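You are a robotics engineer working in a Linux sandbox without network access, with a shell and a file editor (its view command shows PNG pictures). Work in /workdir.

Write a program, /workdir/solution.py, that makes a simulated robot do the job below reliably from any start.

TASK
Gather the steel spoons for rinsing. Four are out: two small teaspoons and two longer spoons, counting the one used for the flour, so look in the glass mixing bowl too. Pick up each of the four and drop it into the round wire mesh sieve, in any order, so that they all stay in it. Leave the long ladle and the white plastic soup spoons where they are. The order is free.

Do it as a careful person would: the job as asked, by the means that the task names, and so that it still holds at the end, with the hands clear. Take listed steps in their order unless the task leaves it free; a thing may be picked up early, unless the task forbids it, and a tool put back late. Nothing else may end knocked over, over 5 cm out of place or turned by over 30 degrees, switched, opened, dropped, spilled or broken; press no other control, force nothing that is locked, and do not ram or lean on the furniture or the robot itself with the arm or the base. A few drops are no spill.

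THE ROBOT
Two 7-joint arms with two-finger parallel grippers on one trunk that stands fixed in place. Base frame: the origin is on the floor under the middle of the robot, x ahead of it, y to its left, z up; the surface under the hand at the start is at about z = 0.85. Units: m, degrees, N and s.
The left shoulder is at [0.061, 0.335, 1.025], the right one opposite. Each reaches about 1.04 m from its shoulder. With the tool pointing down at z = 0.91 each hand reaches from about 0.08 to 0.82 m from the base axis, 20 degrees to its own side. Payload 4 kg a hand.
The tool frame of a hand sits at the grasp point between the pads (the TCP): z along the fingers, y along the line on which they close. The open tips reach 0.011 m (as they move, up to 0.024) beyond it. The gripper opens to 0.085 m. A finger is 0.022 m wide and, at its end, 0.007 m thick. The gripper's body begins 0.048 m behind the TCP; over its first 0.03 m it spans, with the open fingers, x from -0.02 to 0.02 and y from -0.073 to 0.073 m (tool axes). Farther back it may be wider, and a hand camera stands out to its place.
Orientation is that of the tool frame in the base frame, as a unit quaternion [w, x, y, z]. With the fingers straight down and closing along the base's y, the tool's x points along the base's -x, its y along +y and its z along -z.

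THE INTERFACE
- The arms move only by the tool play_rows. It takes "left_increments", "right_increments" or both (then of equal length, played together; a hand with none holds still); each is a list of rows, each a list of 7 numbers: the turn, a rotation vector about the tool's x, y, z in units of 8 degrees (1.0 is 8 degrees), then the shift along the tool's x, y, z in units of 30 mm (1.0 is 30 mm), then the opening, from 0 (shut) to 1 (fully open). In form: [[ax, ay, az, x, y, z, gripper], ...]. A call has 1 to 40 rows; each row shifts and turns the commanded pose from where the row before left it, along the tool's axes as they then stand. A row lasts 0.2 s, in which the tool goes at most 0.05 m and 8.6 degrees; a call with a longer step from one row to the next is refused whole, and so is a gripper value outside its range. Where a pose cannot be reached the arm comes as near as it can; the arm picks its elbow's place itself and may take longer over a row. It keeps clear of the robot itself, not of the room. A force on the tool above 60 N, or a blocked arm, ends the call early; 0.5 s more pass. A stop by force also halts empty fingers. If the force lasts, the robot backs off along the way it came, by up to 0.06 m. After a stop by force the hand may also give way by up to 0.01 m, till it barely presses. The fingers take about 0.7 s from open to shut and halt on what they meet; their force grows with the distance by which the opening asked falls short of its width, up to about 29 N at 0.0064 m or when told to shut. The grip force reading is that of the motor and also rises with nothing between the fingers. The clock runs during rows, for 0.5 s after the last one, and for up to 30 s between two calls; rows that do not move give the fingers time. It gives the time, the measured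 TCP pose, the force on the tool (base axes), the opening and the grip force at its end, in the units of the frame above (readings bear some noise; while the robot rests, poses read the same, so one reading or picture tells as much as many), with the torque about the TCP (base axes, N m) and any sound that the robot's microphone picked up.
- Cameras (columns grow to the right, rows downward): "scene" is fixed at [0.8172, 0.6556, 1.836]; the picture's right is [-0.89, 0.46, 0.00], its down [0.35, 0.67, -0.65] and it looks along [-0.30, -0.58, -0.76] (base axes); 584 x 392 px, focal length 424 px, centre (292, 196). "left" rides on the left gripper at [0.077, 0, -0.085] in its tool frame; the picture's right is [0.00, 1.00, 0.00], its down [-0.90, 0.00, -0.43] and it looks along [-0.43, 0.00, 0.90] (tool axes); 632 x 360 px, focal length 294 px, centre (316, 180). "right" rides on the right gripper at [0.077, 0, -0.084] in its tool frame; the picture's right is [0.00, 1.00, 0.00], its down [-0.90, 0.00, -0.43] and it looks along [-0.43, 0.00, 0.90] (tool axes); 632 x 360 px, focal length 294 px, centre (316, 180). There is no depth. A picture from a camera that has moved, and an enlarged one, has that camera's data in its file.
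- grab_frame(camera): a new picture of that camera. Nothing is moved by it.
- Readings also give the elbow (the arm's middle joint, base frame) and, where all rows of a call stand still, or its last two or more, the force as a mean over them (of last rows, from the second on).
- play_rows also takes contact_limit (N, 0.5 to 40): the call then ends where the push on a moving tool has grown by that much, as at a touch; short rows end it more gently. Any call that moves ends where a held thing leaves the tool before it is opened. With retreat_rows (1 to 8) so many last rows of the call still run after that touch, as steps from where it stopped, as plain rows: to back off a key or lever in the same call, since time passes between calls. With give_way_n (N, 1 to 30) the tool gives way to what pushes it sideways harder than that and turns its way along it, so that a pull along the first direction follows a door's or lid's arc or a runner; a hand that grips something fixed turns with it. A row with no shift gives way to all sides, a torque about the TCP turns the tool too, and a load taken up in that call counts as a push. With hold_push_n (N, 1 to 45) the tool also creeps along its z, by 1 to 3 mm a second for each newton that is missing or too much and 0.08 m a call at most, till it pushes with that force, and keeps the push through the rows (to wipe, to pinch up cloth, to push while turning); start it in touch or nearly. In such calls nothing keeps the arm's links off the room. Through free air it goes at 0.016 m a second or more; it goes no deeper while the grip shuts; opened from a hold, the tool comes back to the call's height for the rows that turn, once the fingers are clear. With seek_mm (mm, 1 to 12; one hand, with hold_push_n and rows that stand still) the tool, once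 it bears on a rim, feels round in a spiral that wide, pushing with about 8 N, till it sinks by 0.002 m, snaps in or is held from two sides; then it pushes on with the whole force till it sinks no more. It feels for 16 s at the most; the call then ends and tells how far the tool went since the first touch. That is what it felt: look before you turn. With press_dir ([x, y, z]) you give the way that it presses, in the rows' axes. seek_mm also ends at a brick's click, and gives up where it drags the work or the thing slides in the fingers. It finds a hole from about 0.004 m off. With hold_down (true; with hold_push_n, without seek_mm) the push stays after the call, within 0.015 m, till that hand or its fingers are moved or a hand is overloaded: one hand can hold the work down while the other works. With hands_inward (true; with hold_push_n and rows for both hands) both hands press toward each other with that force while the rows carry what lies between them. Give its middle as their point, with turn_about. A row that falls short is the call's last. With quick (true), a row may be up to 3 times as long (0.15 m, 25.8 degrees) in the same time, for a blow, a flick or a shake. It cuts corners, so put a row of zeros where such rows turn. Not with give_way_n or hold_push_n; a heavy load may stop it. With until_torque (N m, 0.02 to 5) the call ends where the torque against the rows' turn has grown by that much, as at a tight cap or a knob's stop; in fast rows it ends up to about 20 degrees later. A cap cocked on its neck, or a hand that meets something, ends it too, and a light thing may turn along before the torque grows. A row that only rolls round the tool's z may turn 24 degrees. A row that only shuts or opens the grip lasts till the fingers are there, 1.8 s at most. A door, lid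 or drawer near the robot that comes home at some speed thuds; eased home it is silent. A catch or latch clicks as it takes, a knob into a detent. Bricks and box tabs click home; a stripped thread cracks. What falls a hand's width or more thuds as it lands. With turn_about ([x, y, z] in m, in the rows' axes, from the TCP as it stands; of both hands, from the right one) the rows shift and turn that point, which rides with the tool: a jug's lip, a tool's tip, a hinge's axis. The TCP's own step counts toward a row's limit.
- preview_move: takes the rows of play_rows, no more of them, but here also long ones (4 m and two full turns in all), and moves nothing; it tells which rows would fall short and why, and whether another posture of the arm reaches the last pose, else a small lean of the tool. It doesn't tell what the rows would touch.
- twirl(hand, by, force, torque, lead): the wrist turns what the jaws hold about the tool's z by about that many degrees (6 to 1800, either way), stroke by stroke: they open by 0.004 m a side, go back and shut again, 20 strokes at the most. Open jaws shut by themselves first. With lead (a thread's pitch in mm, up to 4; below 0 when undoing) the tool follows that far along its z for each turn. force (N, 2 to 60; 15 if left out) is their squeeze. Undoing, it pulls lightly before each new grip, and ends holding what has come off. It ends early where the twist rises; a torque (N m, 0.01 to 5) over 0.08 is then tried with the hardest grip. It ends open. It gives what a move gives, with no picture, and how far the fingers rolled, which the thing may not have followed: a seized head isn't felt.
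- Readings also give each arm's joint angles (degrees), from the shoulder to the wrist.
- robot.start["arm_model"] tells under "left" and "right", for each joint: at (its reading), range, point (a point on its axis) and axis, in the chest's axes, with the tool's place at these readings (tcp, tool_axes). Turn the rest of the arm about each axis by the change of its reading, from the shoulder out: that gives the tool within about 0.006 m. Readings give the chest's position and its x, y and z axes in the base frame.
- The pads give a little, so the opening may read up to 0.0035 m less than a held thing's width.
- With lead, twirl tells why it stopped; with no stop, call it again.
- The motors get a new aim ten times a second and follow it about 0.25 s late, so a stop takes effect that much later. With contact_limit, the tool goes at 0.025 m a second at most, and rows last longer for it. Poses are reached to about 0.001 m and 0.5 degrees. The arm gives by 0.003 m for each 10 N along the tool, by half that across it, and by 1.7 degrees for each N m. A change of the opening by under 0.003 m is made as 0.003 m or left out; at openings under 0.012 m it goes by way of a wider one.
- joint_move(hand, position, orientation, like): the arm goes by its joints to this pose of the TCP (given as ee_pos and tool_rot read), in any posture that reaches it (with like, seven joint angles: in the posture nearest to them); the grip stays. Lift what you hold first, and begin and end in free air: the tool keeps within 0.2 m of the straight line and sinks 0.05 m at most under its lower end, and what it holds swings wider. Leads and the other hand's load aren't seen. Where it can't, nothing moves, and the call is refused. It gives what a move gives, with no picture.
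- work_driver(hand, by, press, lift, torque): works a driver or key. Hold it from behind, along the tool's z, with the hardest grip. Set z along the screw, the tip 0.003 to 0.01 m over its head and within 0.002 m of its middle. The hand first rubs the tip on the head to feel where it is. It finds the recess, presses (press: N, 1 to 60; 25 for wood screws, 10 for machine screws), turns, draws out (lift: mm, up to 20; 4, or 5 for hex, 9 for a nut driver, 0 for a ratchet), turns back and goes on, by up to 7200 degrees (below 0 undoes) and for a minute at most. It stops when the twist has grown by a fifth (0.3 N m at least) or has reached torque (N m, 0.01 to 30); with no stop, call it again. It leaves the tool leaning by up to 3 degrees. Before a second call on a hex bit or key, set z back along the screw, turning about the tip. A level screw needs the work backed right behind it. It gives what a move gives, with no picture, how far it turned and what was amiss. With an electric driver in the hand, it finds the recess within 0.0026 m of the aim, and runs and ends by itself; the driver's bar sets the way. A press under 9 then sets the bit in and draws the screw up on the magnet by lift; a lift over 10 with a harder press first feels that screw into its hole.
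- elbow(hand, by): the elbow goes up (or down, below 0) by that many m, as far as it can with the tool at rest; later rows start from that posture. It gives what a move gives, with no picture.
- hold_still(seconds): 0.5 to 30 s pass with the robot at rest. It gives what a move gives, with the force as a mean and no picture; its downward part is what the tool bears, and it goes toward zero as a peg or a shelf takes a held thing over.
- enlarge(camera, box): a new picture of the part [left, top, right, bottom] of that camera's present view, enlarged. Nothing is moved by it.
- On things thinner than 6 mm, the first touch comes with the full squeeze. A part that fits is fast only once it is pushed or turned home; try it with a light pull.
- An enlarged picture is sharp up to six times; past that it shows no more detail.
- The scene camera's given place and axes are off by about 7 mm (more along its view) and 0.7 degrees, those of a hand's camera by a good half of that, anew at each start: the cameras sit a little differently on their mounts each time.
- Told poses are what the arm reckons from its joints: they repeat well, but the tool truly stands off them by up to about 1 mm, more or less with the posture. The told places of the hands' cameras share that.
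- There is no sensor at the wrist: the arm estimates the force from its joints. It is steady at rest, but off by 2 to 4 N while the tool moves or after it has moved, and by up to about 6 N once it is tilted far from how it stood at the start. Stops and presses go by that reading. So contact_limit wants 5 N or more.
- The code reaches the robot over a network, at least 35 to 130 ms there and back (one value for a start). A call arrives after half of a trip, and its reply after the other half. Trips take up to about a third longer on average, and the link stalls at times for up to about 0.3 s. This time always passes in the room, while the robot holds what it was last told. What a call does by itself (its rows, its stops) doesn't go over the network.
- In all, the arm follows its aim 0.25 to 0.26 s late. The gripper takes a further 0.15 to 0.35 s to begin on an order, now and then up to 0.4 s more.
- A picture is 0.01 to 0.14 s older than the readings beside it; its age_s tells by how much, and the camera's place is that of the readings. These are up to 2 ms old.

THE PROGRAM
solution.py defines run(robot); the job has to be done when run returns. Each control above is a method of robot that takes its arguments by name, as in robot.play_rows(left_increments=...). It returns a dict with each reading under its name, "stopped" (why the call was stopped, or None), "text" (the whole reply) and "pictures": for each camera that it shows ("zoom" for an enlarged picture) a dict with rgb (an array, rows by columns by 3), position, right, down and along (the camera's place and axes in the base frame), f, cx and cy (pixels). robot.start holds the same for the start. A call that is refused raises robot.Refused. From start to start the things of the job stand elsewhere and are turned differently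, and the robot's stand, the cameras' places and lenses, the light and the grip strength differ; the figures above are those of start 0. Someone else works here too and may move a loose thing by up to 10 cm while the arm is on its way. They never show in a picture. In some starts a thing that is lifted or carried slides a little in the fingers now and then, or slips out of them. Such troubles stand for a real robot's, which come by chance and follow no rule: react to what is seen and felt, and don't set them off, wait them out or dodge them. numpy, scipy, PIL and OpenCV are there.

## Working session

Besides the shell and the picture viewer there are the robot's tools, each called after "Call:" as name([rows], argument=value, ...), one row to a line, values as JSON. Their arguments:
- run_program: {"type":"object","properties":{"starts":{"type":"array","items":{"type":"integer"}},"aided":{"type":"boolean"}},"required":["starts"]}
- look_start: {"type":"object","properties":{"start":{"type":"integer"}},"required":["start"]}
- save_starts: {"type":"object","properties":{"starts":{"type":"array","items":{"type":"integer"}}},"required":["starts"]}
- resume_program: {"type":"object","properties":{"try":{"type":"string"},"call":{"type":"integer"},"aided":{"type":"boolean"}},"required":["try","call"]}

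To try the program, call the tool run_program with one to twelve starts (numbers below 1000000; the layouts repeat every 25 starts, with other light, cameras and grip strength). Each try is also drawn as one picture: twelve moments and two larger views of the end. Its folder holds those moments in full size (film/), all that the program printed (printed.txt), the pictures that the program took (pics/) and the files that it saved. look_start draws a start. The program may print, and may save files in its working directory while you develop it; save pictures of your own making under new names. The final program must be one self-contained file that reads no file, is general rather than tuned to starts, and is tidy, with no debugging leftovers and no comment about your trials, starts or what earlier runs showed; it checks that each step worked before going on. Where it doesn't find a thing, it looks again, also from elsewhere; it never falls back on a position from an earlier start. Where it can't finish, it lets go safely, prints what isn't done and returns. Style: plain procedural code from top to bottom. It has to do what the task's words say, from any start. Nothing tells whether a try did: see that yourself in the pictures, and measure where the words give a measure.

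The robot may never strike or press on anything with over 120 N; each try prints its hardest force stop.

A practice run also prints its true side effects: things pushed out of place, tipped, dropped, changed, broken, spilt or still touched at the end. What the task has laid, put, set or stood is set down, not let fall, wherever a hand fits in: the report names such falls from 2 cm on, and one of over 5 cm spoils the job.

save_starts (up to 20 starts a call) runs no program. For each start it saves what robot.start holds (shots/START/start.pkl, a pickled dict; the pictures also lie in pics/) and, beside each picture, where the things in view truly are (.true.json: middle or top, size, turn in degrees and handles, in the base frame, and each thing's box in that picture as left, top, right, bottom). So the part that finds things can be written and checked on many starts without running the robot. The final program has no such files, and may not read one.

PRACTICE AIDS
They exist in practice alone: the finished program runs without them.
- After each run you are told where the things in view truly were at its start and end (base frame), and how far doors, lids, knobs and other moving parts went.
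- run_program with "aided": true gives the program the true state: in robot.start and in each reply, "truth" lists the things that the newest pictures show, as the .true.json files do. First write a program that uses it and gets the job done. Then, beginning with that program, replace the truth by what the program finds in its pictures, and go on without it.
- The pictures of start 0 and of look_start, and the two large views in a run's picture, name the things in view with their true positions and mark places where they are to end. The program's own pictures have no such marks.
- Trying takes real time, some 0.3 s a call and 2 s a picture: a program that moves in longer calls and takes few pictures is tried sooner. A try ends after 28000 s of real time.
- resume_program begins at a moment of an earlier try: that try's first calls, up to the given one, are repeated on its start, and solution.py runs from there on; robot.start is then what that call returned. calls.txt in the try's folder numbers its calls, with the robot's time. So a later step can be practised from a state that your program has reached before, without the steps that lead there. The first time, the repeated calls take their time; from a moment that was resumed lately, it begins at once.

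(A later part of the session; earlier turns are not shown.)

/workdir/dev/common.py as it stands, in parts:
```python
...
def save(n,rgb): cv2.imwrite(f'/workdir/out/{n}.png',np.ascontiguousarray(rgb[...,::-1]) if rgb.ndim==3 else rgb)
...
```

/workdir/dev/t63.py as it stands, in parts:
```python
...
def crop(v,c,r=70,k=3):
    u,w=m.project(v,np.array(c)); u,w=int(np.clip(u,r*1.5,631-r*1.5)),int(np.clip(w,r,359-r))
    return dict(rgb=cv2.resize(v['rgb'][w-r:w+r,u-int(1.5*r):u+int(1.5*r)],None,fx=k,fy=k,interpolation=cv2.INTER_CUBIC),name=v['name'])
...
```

Call:
run_program(starts=[300,301,302,303,304,305,306,307,308,309,310,311])

```text
start 300: the program ran to its end; ended at 305 s after 191 calls; force stops 0; side effects: none; picture: runs/042_start300/film.png
truly, at the start (base frame, m): teaspoon middle [0.297, 0.18, 0.857], turned -178.0 degrees; sieve middle [0.34, -0.139, 0.896], turned 105.0 degrees; teaspoon middle [0.58, 0.11, 0.857], turned 0.0 degrees; spoon middle [0.416, 0.386, 0.859], turned -74.0 degrees; steel tablespoon middle [0.818, -0.217, 0.905], turned -152.0 degrees; spice box lid middle [0.595, 0.26, 0.857], turned -90.0 degrees; kitchen scale tare button middle [0.532, 0.45, 0.869], slid to -0.0 (shut 0.0, open 0.002); ladle middle [0.55, -0.15, 0.894], turned -86.0 degrees; chopped onion bowl middle [0.65, 0.05, 0.868], turned -90.0 degrees
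truly, at the end (base frame, m): teaspoon middle [0.35, -0.216, 0.891], turned 84.0 degrees; sieve middle [0.34, -0.139, 0.896], turned 106.0 degrees; teaspoon middle [0.369, -0.217, 0.892], turned 119.0 degrees; spoon middle [0.397, -0.191, 0.912], turned 158.0 degrees; steel tablespoon middle [0.299, -0.192, 0.919], turned 171.0 degrees; measuring jug middle [0.665, -0.365, 0.922], turned -125.0 degrees; ladle middle [0.55, -0.15, 0.894], turned -86.0 degrees; glass mixing bowl middle [0.852, -0.181, 0.89], turned -90.0 degrees; chopped coriander bowl middle [0.655, -0.14, 0.868], turned -90.0 degrees; chopped green chilli bowl middle [0.645, -0.045, 0.868], turned -90.0 degrees; used soup spoon middle [0.879, -0.017, 0.869], turned 24.0 degrees; steel kadai pan middle [0.695, -0.69, 1.036], turned -65.0 degrees; chopped onion bowl middle [0.65, 0.05, 0.868], turned -90.0 degrees; small steel plate middle [0.852, 0.024, 0.86], turned -90.0 degrees; soup spoon middle [0.835, 0.05, 0.869], turned 104.0 degrees
truly, parts that move: kitchen scale tare button slides from 0 (shut) to 2 (open) mm: -0 at the start, -0 to -0 on the way, -0 at the end; big burner knob turns from 0 (shut) to 170 (open) degrees: 0 at the start, 0 to 0 on the way, 0 at the end; pot cupboard drawer slides from 0 (shut) to 575 (open) mm: 0 at the start, 0 to 0 on the way, 0 at the end
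All four spoons were dropped into the sieve, and none is left outside it.

start 301: the program ran to its end; ended at 294 s after 195 calls; force stops 0; side effects: none; picture: runs/042_start301/film.png
truly, at the start (base frame, m): teaspoon middle [0.393, 0.181, 0.857], turned 53.0 degrees; sieve middle [0.368, -0.089, 0.896], turned 95.0 degrees; teaspoon middle [0.63, 0.11, 0.857], turned 0.0 degrees; spoon middle [0.363, 0.383, 0.859], turned -158.0 degrees; steel tablespoon middle [0.868, -0.217, 0.905], turned -152.0 degrees; spice box lid middle [0.645, 0.26, 0.857], turned -90.0 degrees; ladle middle [0.6, -0.15, 0.894], turned -86.0 degrees; kitchen scale tare button middle [0.582, 0.45, 0.869], slid to -0.0 (shut 0.0, open 0.002); chopped onion bowl middle [0.7, 0.05, 0.868], turned -90.0 degrees; chopped green chilli bowl middle [0.695, -0.045, 0.868], turned -90.0 degrees; chopped coriander bowl middle [0.705, -0.14, 0.868], turned -90.0 degrees
truly, at the end (base frame, m): teaspoon middle [0.389, -0.156, 0.891], turned -174.0 degrees; sieve middle [0.368, -0.089, 0.896], turned 95.0 degrees; teaspoon middle [0.386, -0.17, 0.891], turned 118.0 degrees; spoon middle [0.362, -0.183, 0.913], turned 93.0 degrees; steel tablespoon middle [0.331, -0.142, 0.908], turned -154.0 degrees; measuring jug middle [0.715, -0.365, 0.922], turned -125.0 degrees; ladle middle [0.6, -0.15, 0.894], turned -86.0 degrees; glass mixing bowl middle [0.902, -0.181, 0.89], turned -90.0 degrees; chopped coriander bowl middle [0.705, -0.14, 0.868], turned -90.0 degrees; skimmer middle [0.931, -0.57, 1.237], turned -175.0 degrees; chopped green chilli bowl middle [0.695, -0.045, 0.868], turned -90.0 degrees; used soup spoon middle [0.929, -0.017, 0.869], turned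 24.0 degrees; steel kadai pan middle [0.745, -0.69, 1.036], turned -65.0 degrees; chopped onion bowl middle [0.7, 0.05, 0.868], turned -90.0 degrees; turner middle [0.93, -0.67, 1.246], turned 180.0 degrees; small steel plate middle [0.902, 0.024, 0.86], turned -90.0 degrees
truly, parts that move: kitchen scale tare button slides from 0 (shut) to 2 (open) mm: -0 at the start, -0 to -0 on the way, -0 at the end; big burner knob turns from 0 (shut) to 170 (open) degrees: 0 at the start, 0 to 0 on the way, 0 at the end; pot cupboard drawer slides from 0 (shut) to 575 (open) mm: 0 at the start, 0 to 0 on the way, 0 at the end; top brown cabinet drawer slides from 0 (shut) to 575 (open) mm: 0 at the start, 0 to 0 on the way, 0 at the end; second brown cabinet drawer slides from 0 (shut) to 575 (open) mm: 0 at the start, 0 to 0 on the way, 0 at the end
All four spoons were dropped into the sieve, and none is left outside it.

start 302: the program ran to its end; ended at 455 s after 271 calls; force stops 0; side effects: none; picture: runs/042_start302/film.png
truly, at the start (base frame, m): teaspoon middle [0.44, 0.17, 0.857], turned 0.0 degrees; sieve middle [0.43, -0.05, 0.896], turned -90.0 degrees; teaspoon middle [0.63, 0.11, 0.857], turned 0.0 degrees; spoon middle [0.433, 0.358, 0.859], turned -140.0 degrees; steel tablespoon middle [0.868, -0.217, 0.905], turned -152.0 degrees; spice box lid middle [0.645, 0.26, 0.857], turned -90.0 degrees; ladle middle [0.6, -0.15, 0.894], turned -86.0 degrees; kitchen scale tare button middle [0.582, 0.45, 0.869], slid to -0.0 (shut 0.0, open 0.002); chopped green chilli bowl middle [0.695, -0.045, 0.868], turned -90.0 degrees; chopped onion bowl middle [0.7, 0.05, 0.868], turned -90.0 degrees; chopped coriander bowl middle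 [0.705, -0.14, 0.868], turned -90.0 degrees
truly, at the end (base frame, m): teaspoon middle [0.441, 0.028, 0.89], turned -144.0 degrees; sieve middle [0.428, -0.05, 0.896], turned -90.0 degrees; teaspoon middle [0.463, -0.002, 0.9], turned 170.0 degrees; spoon middle [0.456, 0.019, 0.911], turned 168.0 degrees; steel tablespoon middle [0.383, -0.009, 0.92], turned -159.0 degrees; measuring jug middle [0.715, -0.365, 0.922], turned -125.0 degrees; ladle middle [0.6, -0.15, 0.894], turned -86.0 degrees; glass mixing bowl middle [0.902, -0.181, 0.89], turned -90.0 degrees; chopped coriander bowl middle [0.705, -0.14, 0.868], turned -90.0 degrees; skimmer middle [0.931, -0.57, 1.237], turned -175.0 degrees; chopped green chilli bowl middle [0.695, -0.045, 0.868], turned -90.0 degrees; steel kadai pan middle [0.745, -0.69, 1.036], turned -65.0 degrees; turner middle [0.93, -0.67, 1.246], turned 180.0 degrees; used soup spoon middle [0.929, -0.017, 0.869], turned 24.0 degrees; big burner pan support middle [0.745, -0.69, 0.964], turned -90.0 degrees; chopped onion bowl middle [0.7, 0.05, 0.868], turned -90.0 degrees
truly, parts that move: kitchen scale tare button slides from 0 (shut) to 2 (open) mm: -0 at the start, -0 to -0 on the way, -0 at the end; big burner knob turns from 0 (shut) to 170 (open) degrees: 0 at the start, 0 to 0 on the way, 0 at the end
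All four spoons were dropped into the sieve, and none is left outside it.

start 303: the program ran to its end; ended at 293 s after 177 calls; force stops 0; side effects: none; picture: runs/042_start303/film.png
truly, at the start (base frame, m): teaspoon middle [0.351, 0.301, 0.857], turned -44.0 degrees; sieve middle [0.37, -0.082, 0.896], turned 89.0 degrees; teaspoon middle [0.58, 0.11, 0.857], turned 0.0 degrees; spoon middle [0.343, 0.498, 0.859], turned 25.0 degrees; steel tablespoon middle [0.818, -0.217, 0.905], turned -152.0 degrees; ladle middle [0.55, -0.15, 0.894], turned -86.0 degrees; chopped green chilli bowl middle [0.645, -0.045, 0.868], turned -90.0 degrees; kitchen scale tare button middle [0.532, 0.45, 0.869], slid to -0.0 (shut 0.0, open 0.002); chopped coriander bowl middle [0.655, -0.14, 0.868], turned -90.0 degrees; spice box lid middle [0.595, 0.26, 0.857], turned -90.0 degrees; chopped onion bowl middle [0.65, 0.05, 0.868], turned -90.0 degrees
truly, at the end (base frame, m): teaspoon middle [0.368, -0.157, 0.888], turned 93.0 degrees; sieve middle [0.37, -0.082, 0.896], turned 90.0 degrees; teaspoon middle [0.382, -0.162, 0.892], turned 119.0 degrees; spoon middle [0.397, -0.153, 0.91], turned 170.0 degrees; steel tablespoon middle [0.323, -0.119, 0.911], turned -164.0 degrees; measuring jug middle [0.665, -0.365, 0.922], turned -125.0 degrees; glass mixing bowl middle [0.852, -0.181, 0.89], turned -90.0 degrees; ladle middle [0.55, -0.15, 0.894], turned -86.0 degrees; chopped coriander bowl middle [0.655, -0.14, 0.868], turned -90.0 degrees; skimmer middle [0.881, -0.57, 1.237], turned -175.0 degrees; chopped green chilli bowl middle [0.645, -0.045, 0.868], turned -90.0 degrees; used soup spoon middle [0.879, -0.017, 0.869], turned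 24.0 degrees; steel kadai pan middle [0.695, -0.69, 1.036], turned -65.0 degrees; chopped onion bowl middle [0.65, 0.05, 0.868], turned -90.0 degrees; small steel plate middle [0.852, 0.024, 0.86], turned -90.0 degrees; soup spoon middle [0.835, 0.05, 0.869], turned 104.0 degrees
truly, parts that move: kitchen scale tare button slides from 0 (shut) to 2 (open) mm: -0 at the start, -0 to -0 on the way, -0 at the end; big burner knob turns from 0 (shut) to 170 (open) degrees: 0 at the start, 0 to 0 on the way, 0 at the end
All four spoons were dropped into the sieve, and none is left outside it.

start 304: the program ran to its end; ended at 318 s after 196 calls; force stops 0; side effects: none; picture: runs/042_start304/film.png
truly, at the start (base frame, m): teaspoon middle [0.242, 0.375, 0.857], turned -7.0 degrees; sieve middle [0.33, -0.05, 0.896], turned -90.0 degrees; teaspoon middle [0.53, 0.11, 0.857], turned 0.0 degrees; spoon middle [0.309, 0.23, 0.859], turned -178.0 degrees; steel tablespoon middle [0.768, -0.217, 0.905], turned -152.0 degrees; ladle middle [0.5, -0.15, 0.894], turned -86.0 degrees; chopped green chilli bowl middle [0.595, -0.045, 0.868], turned -90.0 degrees; chopped coriander bowl middle [0.605, -0.14, 0.868], turned -90.0 degrees; chopped onion bowl middle [0.6, 0.05, 0.868], turned -90.0 degrees; kitchen scale tare button middle [0.482, 0.45, 0.869], slid to -0.0 (shut 0.0, open 0.002); spice box lid middle [0.545, 0.26, 0.857], turned -90.0 degrees; measuring jug middle [0.615, -0.365, 0.922], turned -125.0 degrees; soup spoon middle [0.785, 0.05, 0.869], turned 104.0 degrees; kitchen scale middle [0.565, 0.51, 0.859], turned -87.0 degrees; glass mixing bowl middle [0.802, -0.181, 0.89], turned -90.0 degrees
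truly, at the end (base frame, m): teaspoon middle [0.343, 0.025, 0.891], turned -145.0 degrees; sieve middle [0.328, -0.05, 0.896], turned -90.0 degrees; teaspoon middle [0.364, 0.001, 0.901], turned 172.0 degrees; spoon middle [0.355, -0.026, 0.908], turned 158.0 degrees; steel tablespoon middle [0.276, 0.007, 0.92], turned -173.0 degrees; measuring jug middle [0.615, -0.365, 0.922], turned -125.0 degrees; ladle middle [0.5, -0.15, 0.894], turned -86.0 degrees; glass mixing bowl middle [0.802, -0.181, 0.89], turned -90.0 degrees; chopped coriander bowl middle [0.605, -0.14, 0.868], turned -90.0 degrees; skimmer middle [0.831, -0.57, 1.237], turned -175.0 degrees; chopped green chilli bowl middle [0.595, -0.045, 0.868], turned -90.0 degrees; used soup spoon middle [0.829, -0.017, 0.869], turned 24.0 degrees; steel kadai pan middle [0.645, -0.69, 1.036], turned -65.0 degrees; chopped onion bowl middle [0.6, 0.05, 0.868], turned -90.0 degrees; small steel plate middle [0.802, 0.024, 0.86], turned -90.0 degrees; soup spoon middle [0.785, 0.05, 0.869], turned 104.0 degrees
truly, parts that move: kitchen scale tare button slides from 0 (shut) to 2 (open) mm: -0 at the start, -0 to -0 on the way, -0 at the end; big burner knob turns from 0 (shut) to 170 (open) degrees: 0 at the start, 0 to 0 on the way, 0 at the end; small burner knob turns from 0 (shut) to 170 (open) degrees: 0 at the start, 0 to 0 on the way, 0 at the end; top brown cabinet drawer slides from 0 (shut) to 575 (open) mm: 0 at the start, 0 to 0 on the way, 0 at the end
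All four spoons were dropped into the sieve, and none is left outside it.

start 305: the program ran to its end; ended at 412 s after 222 calls; force stops 0; side effects: none; picture: runs/042_start305/film.png
truly, at the start (base frame, m): teaspoon middle [0.306, 0.204, 0.857], turned 84.0 degrees; sieve middle [0.267, -0.21, 0.896], turned 98.0 degrees; teaspoon middle [0.358, 0.201, 0.857], turned 91.0 degrees; spoon middle [0.243, 0.405, 0.859], turned -42.0 degrees; steel tablespoon middle [0.768, -0.217, 0.905], turned -152.0 degrees; kitchen scale tare button middle [0.482, 0.45, 0.869], slid to -0.0 (shut 0.0, open 0.002); spice box lid middle [0.545, 0.26, 0.857], turned -90.0 degrees; ladle middle [0.5, -0.15, 0.894], turned -86.0 degrees; chopped green chilli bowl middle [0.595, -0.045, 0.868], turned -90.0 degrees; chopped coriander bowl middle [0.605, -0.14, 0.868], turned -90.0 degrees; kitchen scale middle [0.565, 0.51, 0.859], turned -87.0 degrees
truly, at the end (base frame, m): teaspoon middle [0.284, -0.279, 0.888], turned 154.0 degrees; sieve middle [0.267, -0.21, 0.896], turned 98.0 degrees; teaspoon middle [0.284, -0.292, 0.892], turned 106.0 degrees; spoon middle [0.265, -0.303, 0.92], turned 73.0 degrees; steel tablespoon middle [0.242, -0.282, 0.911], turned -131.0 degrees; measuring jug middle [0.615, -0.365, 0.922], turned -125.0 degrees; ladle middle [0.5, -0.15, 0.894], turned -86.0 degrees; glass mixing bowl middle [0.802, -0.181, 0.89], turned -90.0 degrees; chopped coriander bowl middle [0.605, -0.14, 0.868], turned -90.0 degrees; chopped green chilli bowl middle [0.595, -0.045, 0.868], turned -90.0 degrees; used soup spoon middle [0.829, -0.017, 0.869], turned 24.0 degrees; chopped onion bowl middle [0.6, 0.05, 0.868], turned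 -90.0 degrees; big burner pan support middle [0.645, -0.69, 0.964], turned -90.0 degrees; small steel plate middle [0.802, 0.024, 0.86], turned -90.0 degrees; soup spoon middle [0.785, 0.05, 0.869], turned 104.0 degrees
truly, parts that move: kitchen scale tare button slides from 0 (shut) to 2 (open) mm: -0 at the start, -0 to -0 on the way, -0 at the end; big burner knob turns from 0 (shut) to 170 (open) degrees: 0 at the start, 0 to 0 on the way, 0 at the end; pot cupboard drawer slides from 0 (shut) to 575 (open) mm: 0 at the start, 0 to 0 on the way, 0 at the end; top brown cabinet drawer slides from 0 (shut) to 575 (open) mm: 0 at the start, 0 to 0 on the way, 0 at the end; second brown cabinet drawer slides from 0 (shut) to 575 (open) mm: 0 at the start, 0 to 0 on the way, 0 at the end
All four spoons were dropped into the sieve, and none is left outside it.

start 306: the program ran to its end; ended at 287 s after 191 calls; force stops 0; side effects: none; picture: runs/042_start306/film.png
truly, at the start (base frame, m): teaspoon middle [0.342, 0.317, 0.857], turned -67.0 degrees; sieve middle [0.361, -0.093, 0.896], turned -81.0 degrees; teaspoon middle [0.63, 0.11, 0.857], turned 0.0 degrees; spoon middle [0.417, 0.468, 0.859], turned 10.0 degrees; steel tablespoon middle [0.868, -0.217, 0.905], turned -152.0 degrees; ladle middle [0.6, -0.15, 0.894], turned -86.0 degrees; kitchen scale tare button middle [0.582, 0.45, 0.869], slid to -0.0 (shut 0.0, open 0.002); spice box lid middle [0.645, 0.26, 0.857], turned -90.0 degrees; chopped green chilli bowl middle [0.695, -0.045, 0.868], turned -90.0 degrees; chopped coriander bowl middle [0.705, -0.14, 0.868], turned -90.0 degrees; chopped onion bowl middle [0.7, 0.05, 0.868], turned -90.0 degrees
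truly, at the end (base frame, m): teaspoon middle [0.361, -0.016, 0.891], turned -154.0 degrees; sieve middle [0.359, -0.093, 0.896], turned -81.0 degrees; teaspoon middle [0.38, -0.041, 0.898], turned 179.0 degrees; spoon middle [0.373, -0.075, 0.908], turned 154.0 degrees; steel tablespoon middle [0.298, -0.047, 0.92], turned -163.0 degrees; measuring jug middle [0.715, -0.365, 0.922], turned -125.0 degrees; ladle middle [0.6, -0.15, 0.894], turned -86.0 degrees; glass mixing bowl middle [0.902, -0.181, 0.89], turned -90.0 degrees; chopped coriander bowl middle [0.705, -0.14, 0.868], turned -90.0 degrees; chopped green chilli bowl middle [0.695, -0.045, 0.868], turned -90.0 degrees; used soup spoon middle [0.929, -0.017, 0.869], turned 24.0 degrees; chopped onion bowl middle [0.7, 0.05, 0.868], turned -90.0 degrees; big burner pan support middle [0.745, -0.69, 0.964], turned -90.0 degrees; small steel plate middle [0.902, 0.024, 0.86], turned -90.0 degrees; soup spoon middle [0.885, 0.05, 0.869], turned 104.0 degrees
truly, parts that move: kitchen scale tare button slides from 0 (shut) to 2 (open) mm: -0 at the start, -0 to -0 on the way, -0 at the end; big burner knob turns from 0 (shut) to 170 (open) degrees: 0 at the start, 0 to 0 on the way, 0 at the end; top brown cabinet drawer slides from 0 (shut) to 575 (open) mm: 0 at the start, 0 to 0 on the way, 0 at the end; second brown cabinet drawer slides from 0 (shut) to 575 (open) mm: 0 at the start, 0 to 0 on the way, 0 at the end; pot cupboard drawer slides from 0 (shut) to 575 (open) mm: 0 at the start, 0 to 0 on the way, 0 at the end
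All four spoons were dropped into the sieve, and none is left outside it.

start 307: the program ran to its end; ended at 424 s after 250 calls; force stops 0; side effects: none; picture: runs/042_start307/film.png
truly, at the start (base frame, m): teaspoon middle [0.291, 0.16, 0.857], turned -179.0 degrees; sieve middle [0.284, -0.071, 0.896], turned 113.0 degrees; teaspoon middle [0.53, 0.11, 0.857], turned 0.0 degrees; spoon middle [0.276, 0.423, 0.859], turned -89.0 degrees; steel tablespoon middle [0.768, -0.217, 0.905], turned -152.0 degrees; ladle middle [0.5, -0.15, 0.894], turned -86.0 degrees; chopped coriander bowl middle [0.605, -0.14, 0.868], turned -90.0 degrees; chopped green chilli bowl middle [0.595, -0.045, 0.868], turned -90.0 degrees; measuring jug middle [0.615, -0.365, 0.922], turned -125.0 degrees; chopped onion bowl middle [0.6, 0.05, 0.868], turned -90.0 degrees; glass mixing bowl middle [0.802, -0.181, 0.89], turned -90.0 degrees
truly, at the end (base frame, m): teaspoon middle [0.332, -0.127, 0.89], turned 158.0 degrees; sieve middle [0.286, -0.07, 0.896], turned 113.0 degrees; teaspoon middle [0.318, -0.148, 0.891], turned 114.0 degrees; spoon middle [0.344, -0.095, 0.912], turned -177.0 degrees; steel tablespoon middle [0.283, -0.162, 0.914], turned -88.0 degrees; measuring jug middle [0.615, -0.365, 0.922], turned -125.0 degrees; glass mixing bowl middle [0.802, -0.181, 0.89], turned -90.0 degrees; ladle middle [0.5, -0.15, 0.894], turned -86.0 degrees; chopped coriander bowl middle [0.605, -0.14, 0.868], turned -90.0 degrees; skimmer middle [0.831, -0.57, 1.237], turned -175.0 degrees; chopped green chilli bowl middle [0.595, -0.045, 0.868], turned -90.0 degrees; used soup spoon middle [0.829, -0.017, 0.869], turned 24.0 degrees; steel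 kadai pan middle [0.645, -0.69, 1.036], turned -65.0 degrees; turner middle [0.83, -0.67, 1.246], turned 180.0 degrees; chopped onion bowl middle [0.6, 0.05, 0.868], turned -90.0 degrees; small steel plate middle [0.802, 0.024, 0.86], turned -90.0 degrees
truly, parts that move: big burner knob turns from 0 (shut) to 170 (open) degrees: 0 at the start, 0 to 0 on the way, 0 at the end; small burner knob turns from 0 (shut) to 170 (open) degrees: 0 at the start, 0 to 0 on the way, 0 at the end; kitchen scale tare button slides from 0 (shut) to 2 (open) mm: -0 at the start, -0 to -0 on the way, -0 at the end; top brown cabinet drawer slides from 0 (shut) to 575 (open) mm: 0 at the start, 0 to 0 on the way, 0 at the end; pot cupboard drawer slides from 0 (shut) to 575 (open) mm: 0 at the start, 0 to 0 on the way, 0 at the end
All four spoons were dropped into the sieve, and none is left outside it.

start 308: the program ran to its end; ended at 341 s after 197 calls; force stops 0; side effects: none; picture: runs/042_start308/film.png
truly, at the start (base frame, m): teaspoon middle [0.34, 0.17, 0.857], turned 0.0 degrees; sieve middle [0.33, -0.05, 0.896], turned -90.0 degrees; teaspoon middle [0.53, 0.11, 0.857], turned 0.0 degrees; spoon middle [0.224, 0.394, 0.859], turned 62.0 degrees; steel tablespoon middle [0.768, -0.217, 0.905], turned -152.0 degrees; ladle middle [0.5, -0.15, 0.894], turned -86.0 degrees; spice box lid middle [0.545, 0.26, 0.857], turned -90.0 degrees; chopped green chilli bowl middle [0.595, -0.045, 0.868], turned -90.0 degrees; chopped onion bowl middle [0.6, 0.05, 0.868], turned -90.0 degrees; chopped coriander bowl middle [0.605, -0.14, 0.868], turned -90.0 degrees; kitchen scale tare button middle [0.482, 0.45, 0.869], slid to -0.0 (shut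 0.0, open 0.002); cumin seed cup middle [0.703, 0.274, 0.868], turned -90.0 degrees; kitchen scale middle [0.565, 0.51, 0.859], turned -87.0 degrees; coriander powder cup middle [0.722, 0.213, 0.868], turned -90.0 degrees
truly, at the end (base frame, m): teaspoon middle [0.343, 0.025, 0.891], turned -145.0 degrees; sieve middle [0.328, -0.05, 0.896], turned -90.0 degrees; teaspoon middle [0.363, 0.002, 0.901], turned 169.0 degrees; spoon middle [0.343, -0.012, 0.907], turned 132.0 degrees; steel tablespoon middle [0.278, 0.012, 0.922], turned -166.0 degrees; measuring jug middle [0.615, -0.365, 0.922], turned -125.0 degrees; ladle middle [0.5, -0.15, 0.894], turned -86.0 degrees; glass mixing bowl middle [0.802, -0.181, 0.89], turned -90.0 degrees; chopped coriander bowl middle [0.605, -0.14, 0.868], turned -90.0 degrees; skimmer middle [0.831, -0.57, 1.237], turned -175.0 degrees; chopped green chilli bowl middle [0.595, -0.045, 0.868], turned -90.0 degrees; used soup spoon middle [0.829, -0.017, 0.869], turned 24.0 degrees; steel kadai pan middle [0.645, -0.69, 1.036], turned -65.0 degrees; chopped onion bowl middle [0.6, 0.05, 0.868], turned -90.0 degrees; turner middle [0.83, -0.67, 1.246], turned 180.0 degrees; small steel plate middle [0.802, 0.024, 0.86], turned -90.0 degrees
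truly, parts that move: kitchen scale tare button slides from 0 (shut) to 2 (open) mm: -0 at the start, -0 to -0 on the way, -0 at the end; big burner knob turns from 0 (shut) to 170 (open) degrees: 0 at the start, 0 to 0 on the way, 0 at the end
All four spoons were dropped into the sieve, and none is left outside it.

start 309: the program ran to its end; ended at 311 s after 191 calls; force stops 0; side effects: none; picture: runs/042_start309/film.png
truly, at the start (base frame, m): teaspoon middle [0.34, 0.12, 0.857], turned 0.0 degrees; sieve middle [0.33, -0.1, 0.896], turned -90.0 degrees; teaspoon middle [0.53, 0.06, 0.857], turned 0.0 degrees; spoon middle [0.293, 0.338, 0.859], turned 71.0 degrees; steel tablespoon middle [0.768, -0.267, 0.905], turned -152.0 degrees; spice box lid middle [0.545, 0.21, 0.857], turned -90.0 degrees; kitchen scale tare button middle [0.482, 0.4, 0.869], slid to -0.0 (shut 0.0, open 0.002); ladle middle [0.5, -0.2, 0.894], turned -86.0 degrees; chopped green chilli bowl middle [0.595, -0.095, 0.868], turned -90.0 degrees; chopped onion bowl middle [0.6, 0.0, 0.868], turned -90.0 degrees; chopped coriander bowl middle [0.605, -0.19, 0.868], turned -90.0 degrees; kitchen scale middle [0.565, 0.46, 0.859], turned -87.0 degrees; cumin seed cup middle [0.703, 0.224, 0.868], turned -90.0 degrees; coriander powder cup middle [0.722, 0.163, 0.868], turned -90.0 degrees; mustard seed cup middle [0.746, 0.271, 0.868], turned -90.0 degrees; salt cup middle [0.765, 0.21, 0.868], turned -90.0 degrees
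truly, at the end (base frame, m): teaspoon middle [0.34, -0.022, 0.892], turned -155.0 degrees; sieve middle [0.327, -0.099, 0.898], turned -90.0 degrees; teaspoon middle [0.356, -0.049, 0.899], turned 172.0 degrees; spoon middle [0.278, -0.061, 0.908], turned 63.0 degrees; steel tablespoon middle [0.273, -0.021, 0.921], turned 171.0 degrees; measuring jug middle [0.615, -0.415, 0.922], turned -125.0 degrees; ladle middle [0.5, -0.2, 0.894], turned -86.0 degrees; chopped coriander bowl middle [0.605, -0.19, 0.868], turned -90.0 degrees; glass mixing bowl middle [0.802, -0.231, 0.89], turned -90.0 degrees; chopped green chilli bowl middle [0.595, -0.095, 0.868], turned -90.0 degrees; skimmer middle [0.831, -0.62, 1.237], turned -175.0 degrees; used soup spoon middle [0.829, -0.067, 0.869], turned 24.0 degrees; chopped onion bowl middle [0.6, 0.0, 0.868], turned -90.0 degrees; steel kadai pan middle [0.645, -0.74, 1.036], turned -65.0 degrees; small steel plate middle [0.802, -0.026, 0.86], turned -90.0 degrees; soup spoon middle [0.785, 0.0, 0.869], turned 104.0 degrees
truly, parts that move: kitchen scale tare button slides from 0 (shut) to 2 (open) mm: -0 at the start, -0 to -0 on the way, -0 at the end; big burner knob turns from 0 (shut) to 170 (open) degrees: 0 at the start, 0 to 0 on the way, 0 at the end
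All four spoons were dropped into the sieve, and none is left outside it.

start 310: the program ran to its end; ended at 305 s after 192 calls; force stops 0; side effects: none; picture: runs/042_start310/film.png
truly, at the start (base frame, m): teaspoon middle [0.297, 0.158, 0.857], turned -6.0 degrees; sieve middle [0.353, -0.176, 0.896], turned 96.0 degrees; teaspoon middle [0.58, 0.11, 0.857], turned 0.0 degrees; spoon middle [0.27, 0.476, 0.859], turned 77.0 degrees; steel tablespoon middle [0.818, -0.217, 0.905], turned -152.0 degrees; ladle middle [0.55, -0.15, 0.894], turned -86.0 degrees; chopped green chilli bowl middle [0.645, -0.045, 0.868], turned -90.0 degrees; spice box lid middle [0.595, 0.26, 0.857], turned -90.0 degrees
truly, at the end (base frame, m): teaspoon middle [0.375, -0.24, 0.89], turned -179.0 degrees; sieve middle [0.353, -0.176, 0.896], turned 95.0 degrees; teaspoon middle [0.374, -0.256, 0.892], turned 118.0 degrees; spoon middle [0.344, -0.266, 0.912], turned 81.0 degrees; steel tablespoon middle [0.317, -0.213, 0.908], turned -171.0 degrees; measuring jug middle [0.665, -0.365, 0.922], turned -125.0 degrees; ladle middle [0.55, -0.15, 0.894], turned -86.0 degrees; glass mixing bowl middle [0.852, -0.181, 0.89], turned -90.0 degrees; chopped coriander bowl middle [0.655, -0.14, 0.868], turned -90.0 degrees; chopped green chilli bowl middle [0.645, -0.045, 0.868], turned -90.0 degrees; used soup spoon middle [0.879, -0.017, 0.869], turned 24.0 degrees; chopped onion bowl middle [0.65, 0.05, 0.868], turned -90.0 degrees; small steel plate middle [0.852, 0.024, 0.86], turned -90.0 degrees; soup spoon middle [0.835, 0.05, 0.869], turned 104.0 degrees; big burner pan support middle [0.695, -0.69, 0.964], turned -90.0 degrees
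truly, parts that move: big burner knob turns from 0 (shut) to 170 (open) degrees: 0 at the start, 0 to 0 on the way, 0 at the end; kitchen scale tare button slides from 0 (shut) to 2 (open) mm: -0 at the start, -0 to -0 on the way, -0 at the end; pot cupboard drawer slides from 0 (shut) to 575 (open) mm: 0 at the start, 0 to 0 on the way, 0 at the end; top brown cabinet drawer slides from 0 (shut) to 575 (open) mm: 0 at the start, 0 to 0 on the way, 0 at the end; second brown cabinet drawer slides from 0 (shut) to 575 (open) mm: 0 at the start, 0 to 0 on the way, 0 at the end
All four spoons were dropped into the sieve, and none is left outside it.

start 311: the program ran to its end; ended at 326 s after 212 calls; force stops 0; side effects: none; picture: runs/042_start311/film.png
truly, at the start (base frame, m): teaspoon middle [0.366, 0.193, 0.857], turned 107.0 degrees; sieve middle [0.344, -0.265, 0.896], turned 95.0 degrees; teaspoon middle [0.45, 0.007, 0.857], turned -8.0 degrees; spoon middle [0.366, 0.455, 0.859], turned 147.0 degrees; steel tablespoon middle [0.818, -0.267, 0.905], turned -152.0 degrees; kitchen scale tare button middle [0.532, 0.4, 0.869], slid to -0.0 (shut 0.0, open 0.002); spice box lid middle [0.595, 0.21, 0.857], turned -90.0 degrees; ladle middle [0.55, -0.2, 0.894], turned -86.0 degrees; kitchen scale middle [0.615, 0.46, 0.859], turned -87.0 degrees; chopped onion bowl middle [0.65, 0.0, 0.868], turned -90.0 degrees; chopped green chilli bowl middle [0.645, -0.095, 0.868], turned -90.0 degrees; cumin seed cup middle [0.753, 0.224, 0.868], turned -90.0 degrees; chopped coriander bowl middle [0.655, -0.19, 0.868], turned -90.0 degrees
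truly, at the end (base frame, m): teaspoon middle [0.366, -0.335, 0.891], turned 148.0 degrees; sieve middle [0.344, -0.265, 0.896], turned 95.0 degrees; teaspoon middle [0.364, -0.345, 0.892], turned 117.0 degrees; spoon middle [0.329, -0.354, 0.912], turned 78.0 degrees; steel tablespoon middle [0.329, -0.339, 0.915], turned -146.0 degrees; measuring jug middle [0.665, -0.415, 0.922], turned -125.0 degrees; ladle middle [0.55, -0.2, 0.894], turned -86.0 degrees; chopped coriander bowl middle [0.655, -0.19, 0.868], turned -90.0 degrees; glass mixing bowl middle [0.852, -0.231, 0.89], turned -90.0 degrees; chopped green chilli bowl middle [0.645, -0.095, 0.868], turned -90.0 degrees; skimmer middle [0.881, -0.62, 1.237], turned -175.0 degrees; used soup spoon middle [0.879, -0.067, 0.869], turned 24.0 degrees; chopped onion bowl middle [0.65, 0.0, 0.868], turned -90.0 degrees; steel kadai pan middle [0.695, -0.74, 1.036], turned -65.0 degrees; small steel plate middle [0.852, -0.026, 0.86], turned -90.0 degrees; soup spoon middle [0.835, 0.0, 0.869], turned 104.0 degrees
truly, parts that move: kitchen scale tare button slides from 0 (shut) to 2 (open) mm: -0 at the start, -0 to -0 on the way, -0 at the end; big burner knob turns from 0 (shut) to 170 (open) degrees: 0 at the start, 0 to 0 on the way, 0 at the end; pot cupboard drawer slides from 0 (shut) to 575 (open) mm: 0 at the start, 0 to 0 on the way, 0 at the end
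All four spoons were dropped into the sieve, and none is left outside it.
```

```bash
cd /workdir; ls runs/042_start300 runs/042_start300/film; head -c 900 runs/042_start300/calls.txt; echo; for d in runs/042_*; do echo $d $(grep -ci "left the tool" $d/calls.txt) $(grep -ciE "thud" $d/calls.txt); done
```

```text
runs/042_start300:
calls.txt
film
film.png
pics
printed.txt
solution.py

runs/042_start300/film:
00_0s.png
01_28s.png
02_42s.png
03_82s.png
04_101s.png
05_115s.png
06_138s.png
07_154s.png
08_183s.png
09_217s.png
10_244s.png
11_305s.png
1 9.1 s joint_move
2 18.6 s joint_move
3 18.6 s grab_frame
4 21.0 s joint_move
5 21.1 s grab_frame
6 23.5 s joint_move
7 23.6 s grab_frame
8 27.9 s joint_move
9 30.5 s joint_move
10 30.6 s grab_frame
11 33.4 s joint_move
12 33.5 s grab_frame
13 35.6 s joint_move
14 35.7 s grab_frame
15 41.9 s joint_move
16 42.0 s grab_frame
17 44.5 s joint_move
18 44.6 s grab_frame
19 49.9 s joint_move
20 53.5 s joint_move
21 53.5 s grab_frame
22 58.1 s joint_move
23 58.2 s grab_frame
24 82.0 s joint_move
25 90.2 s joint_move
26 90.2 s grab_frame
27 95.3 s play_rows
28 95.4 s preview_move
29 96.8 s play_rows
30 96.8 s grab_frame
31 97.1 s preview_move
32 98.0 s play_rows
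33 98.1 s grab_frame
34 98.3 s preview_move
35 99.3 s play_rows
36 99.4 s preview_move
37 100.8 s play_rows
38 102.1 s joint_move
39 103.9 s play_rows
40 103.9 s grab_frame
41 108.5 s play_rows
42 108.6 s preview_move
43 110.0 s play_row
runs/042_start300 0 0
runs/042_start301 0 0
runs/042_start302 0 0
runs/042_start303 0 0
runs/042_start304 0 0
runs/042_start305 0 0
runs/042_start306 0 0
runs/042_start307 0 0
runs/042_start308 0 0
runs/042_start309 0 0
runs/042_start310 0 0
runs/042_start311 0 0
```

View /workdir/runs/042_start302/film.png

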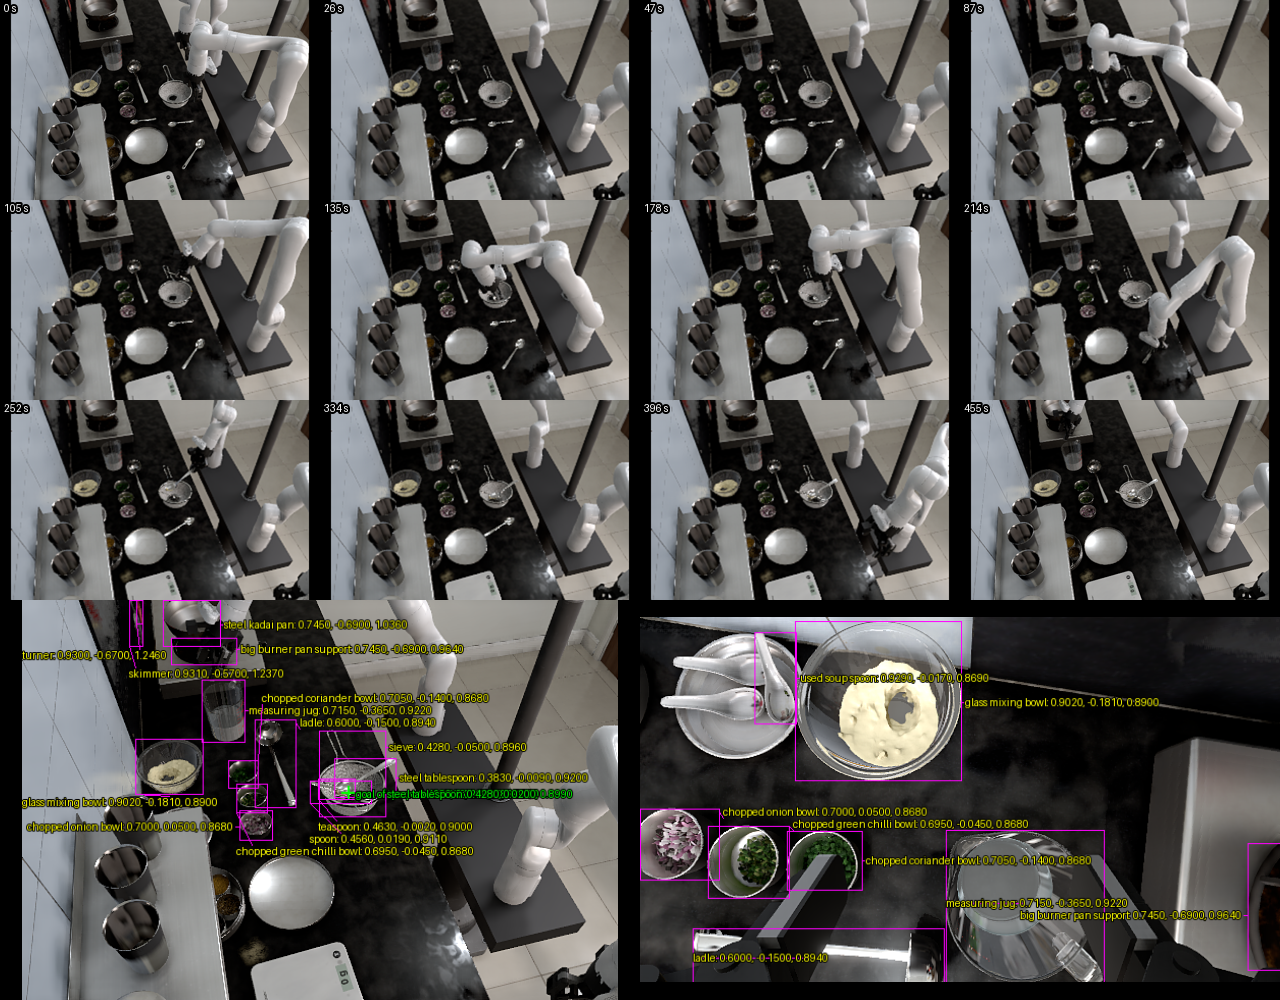

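```bash
cd /workdir; ls runs/042_start302/pics | head -8; ls runs/042_start302/pics | wc -l; cat runs/042_start302/pics/$(ls runs/042_start302/pics | grep json | sed -n 8p); echo; sed -n 20,80p runs/042_start302/calls.txt | tr '\n' ';'
cat > dev/ends.py <<'E'
import sys, glob, numpy as np
from PIL import Image, ImageDraw
ims=[]
for d in sorted(glob.glob(f'/workdir/runs/{sys.argv[1]}_*')):
    f=sorted(glob.glob(d+'/film/*.png'))[-1]
    im=Image.open(f).convert('RGB')
    w,h=im.size
    im=im.crop((int(w*0.15),int(h*0.15),int(w*0.8),int(h*0.85))).resize((480,348),Image.LANCZOS)
    ImageDraw.Draw(im).text((4,4),d[-8:],fill='yellow')
    ims.append(im)
n=len(ims); c=4; r=(n+c-1)//c
M=Image.new('RGB',(480*c,348*r))
for i,im in enumerate(ims): M.paste(im,(480*(i%c),348*(i//c)))
M.save('/workdir/out/a.png')
E
python3 dev/ends.py 042
```

```text
000_left.json
000_left.png
000_right.json
000_right.png
000_scene.json
000_scene.png
005_right.json
005_right.png
168
{"position": [0.5832, 0.248, 1.3092], "right": [0.0017, -1.0, 0.0004], "down": [-1.0, -0.0017, 0.0062], "along": [-0.0062, -0.0004, -1.0], "f": 293.8, "cx": 316.0, "cy": 180.0, "age_s": 0.021}
20 51.0 s joint_move;21 51.1 s grab_frame;22 54.3 s joint_move;23 54.3 s grab_frame;24 79.1 s joint_move;25 87.3 s joint_move;26 87.3 s grab_frame;27 91.0 s play_rows;28 91.0 s preview_move;29 92.3 s play_rows;30 92.4 s grab_frame;31 92.6 s preview_move;32 93.5 s play_rows;33 93.6 s grab_frame;34 93.8 s preview_move;35 95.6 s play_rows;36 96.7 s play_rows;37 96.8 s preview_move;38 97.7 s play_rows;39 97.8 s grab_frame;40 97.9 s preview_move;41 99.1 s play_rows;42 99.1 s grab_frame;43 99.2 s preview_move;44 104.8 s play_rows;45 104.8 s grab_frame;46 105.0 s preview_move;47 106.0 s play_rows;48 106.0 s grab_frame;49 106.2 s preview_move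;50 107.2 s play_rows;51 107.2 s grab_frame;52 108.7 s play_rows;53 108.7 s preview_move;54 110.2 s play_rows;55 120.6 s joint_move;56 122.0 s play_rows;57 122.0 s grab_frame;58 126.1 s play_rows;59 126.2 s preview_move;60 127.5 s play_rows;61 127.6 s grab_frame;62 127.8 s preview_move;63 128.8 s play_rows;64 128.8 s grab_frame;65 129.1 s preview_move;66 130.8 s play_rows;67 132.0 s play_rows;68 132.0 s preview_move;69 133.3 s play_rows;70 133.3 s preview_move;71 134.7 s play_rows;72 136.5 s joint_move;73 138.2 s play_rows;74 138.3 s grab_frame;75 146.7 s joint_move;76 146.7 s grab_frame;77 148.8 s joint_move;78 148.8 s grab_frame;79 159.3 s joint_move;80 161.5 s play_rows;
```

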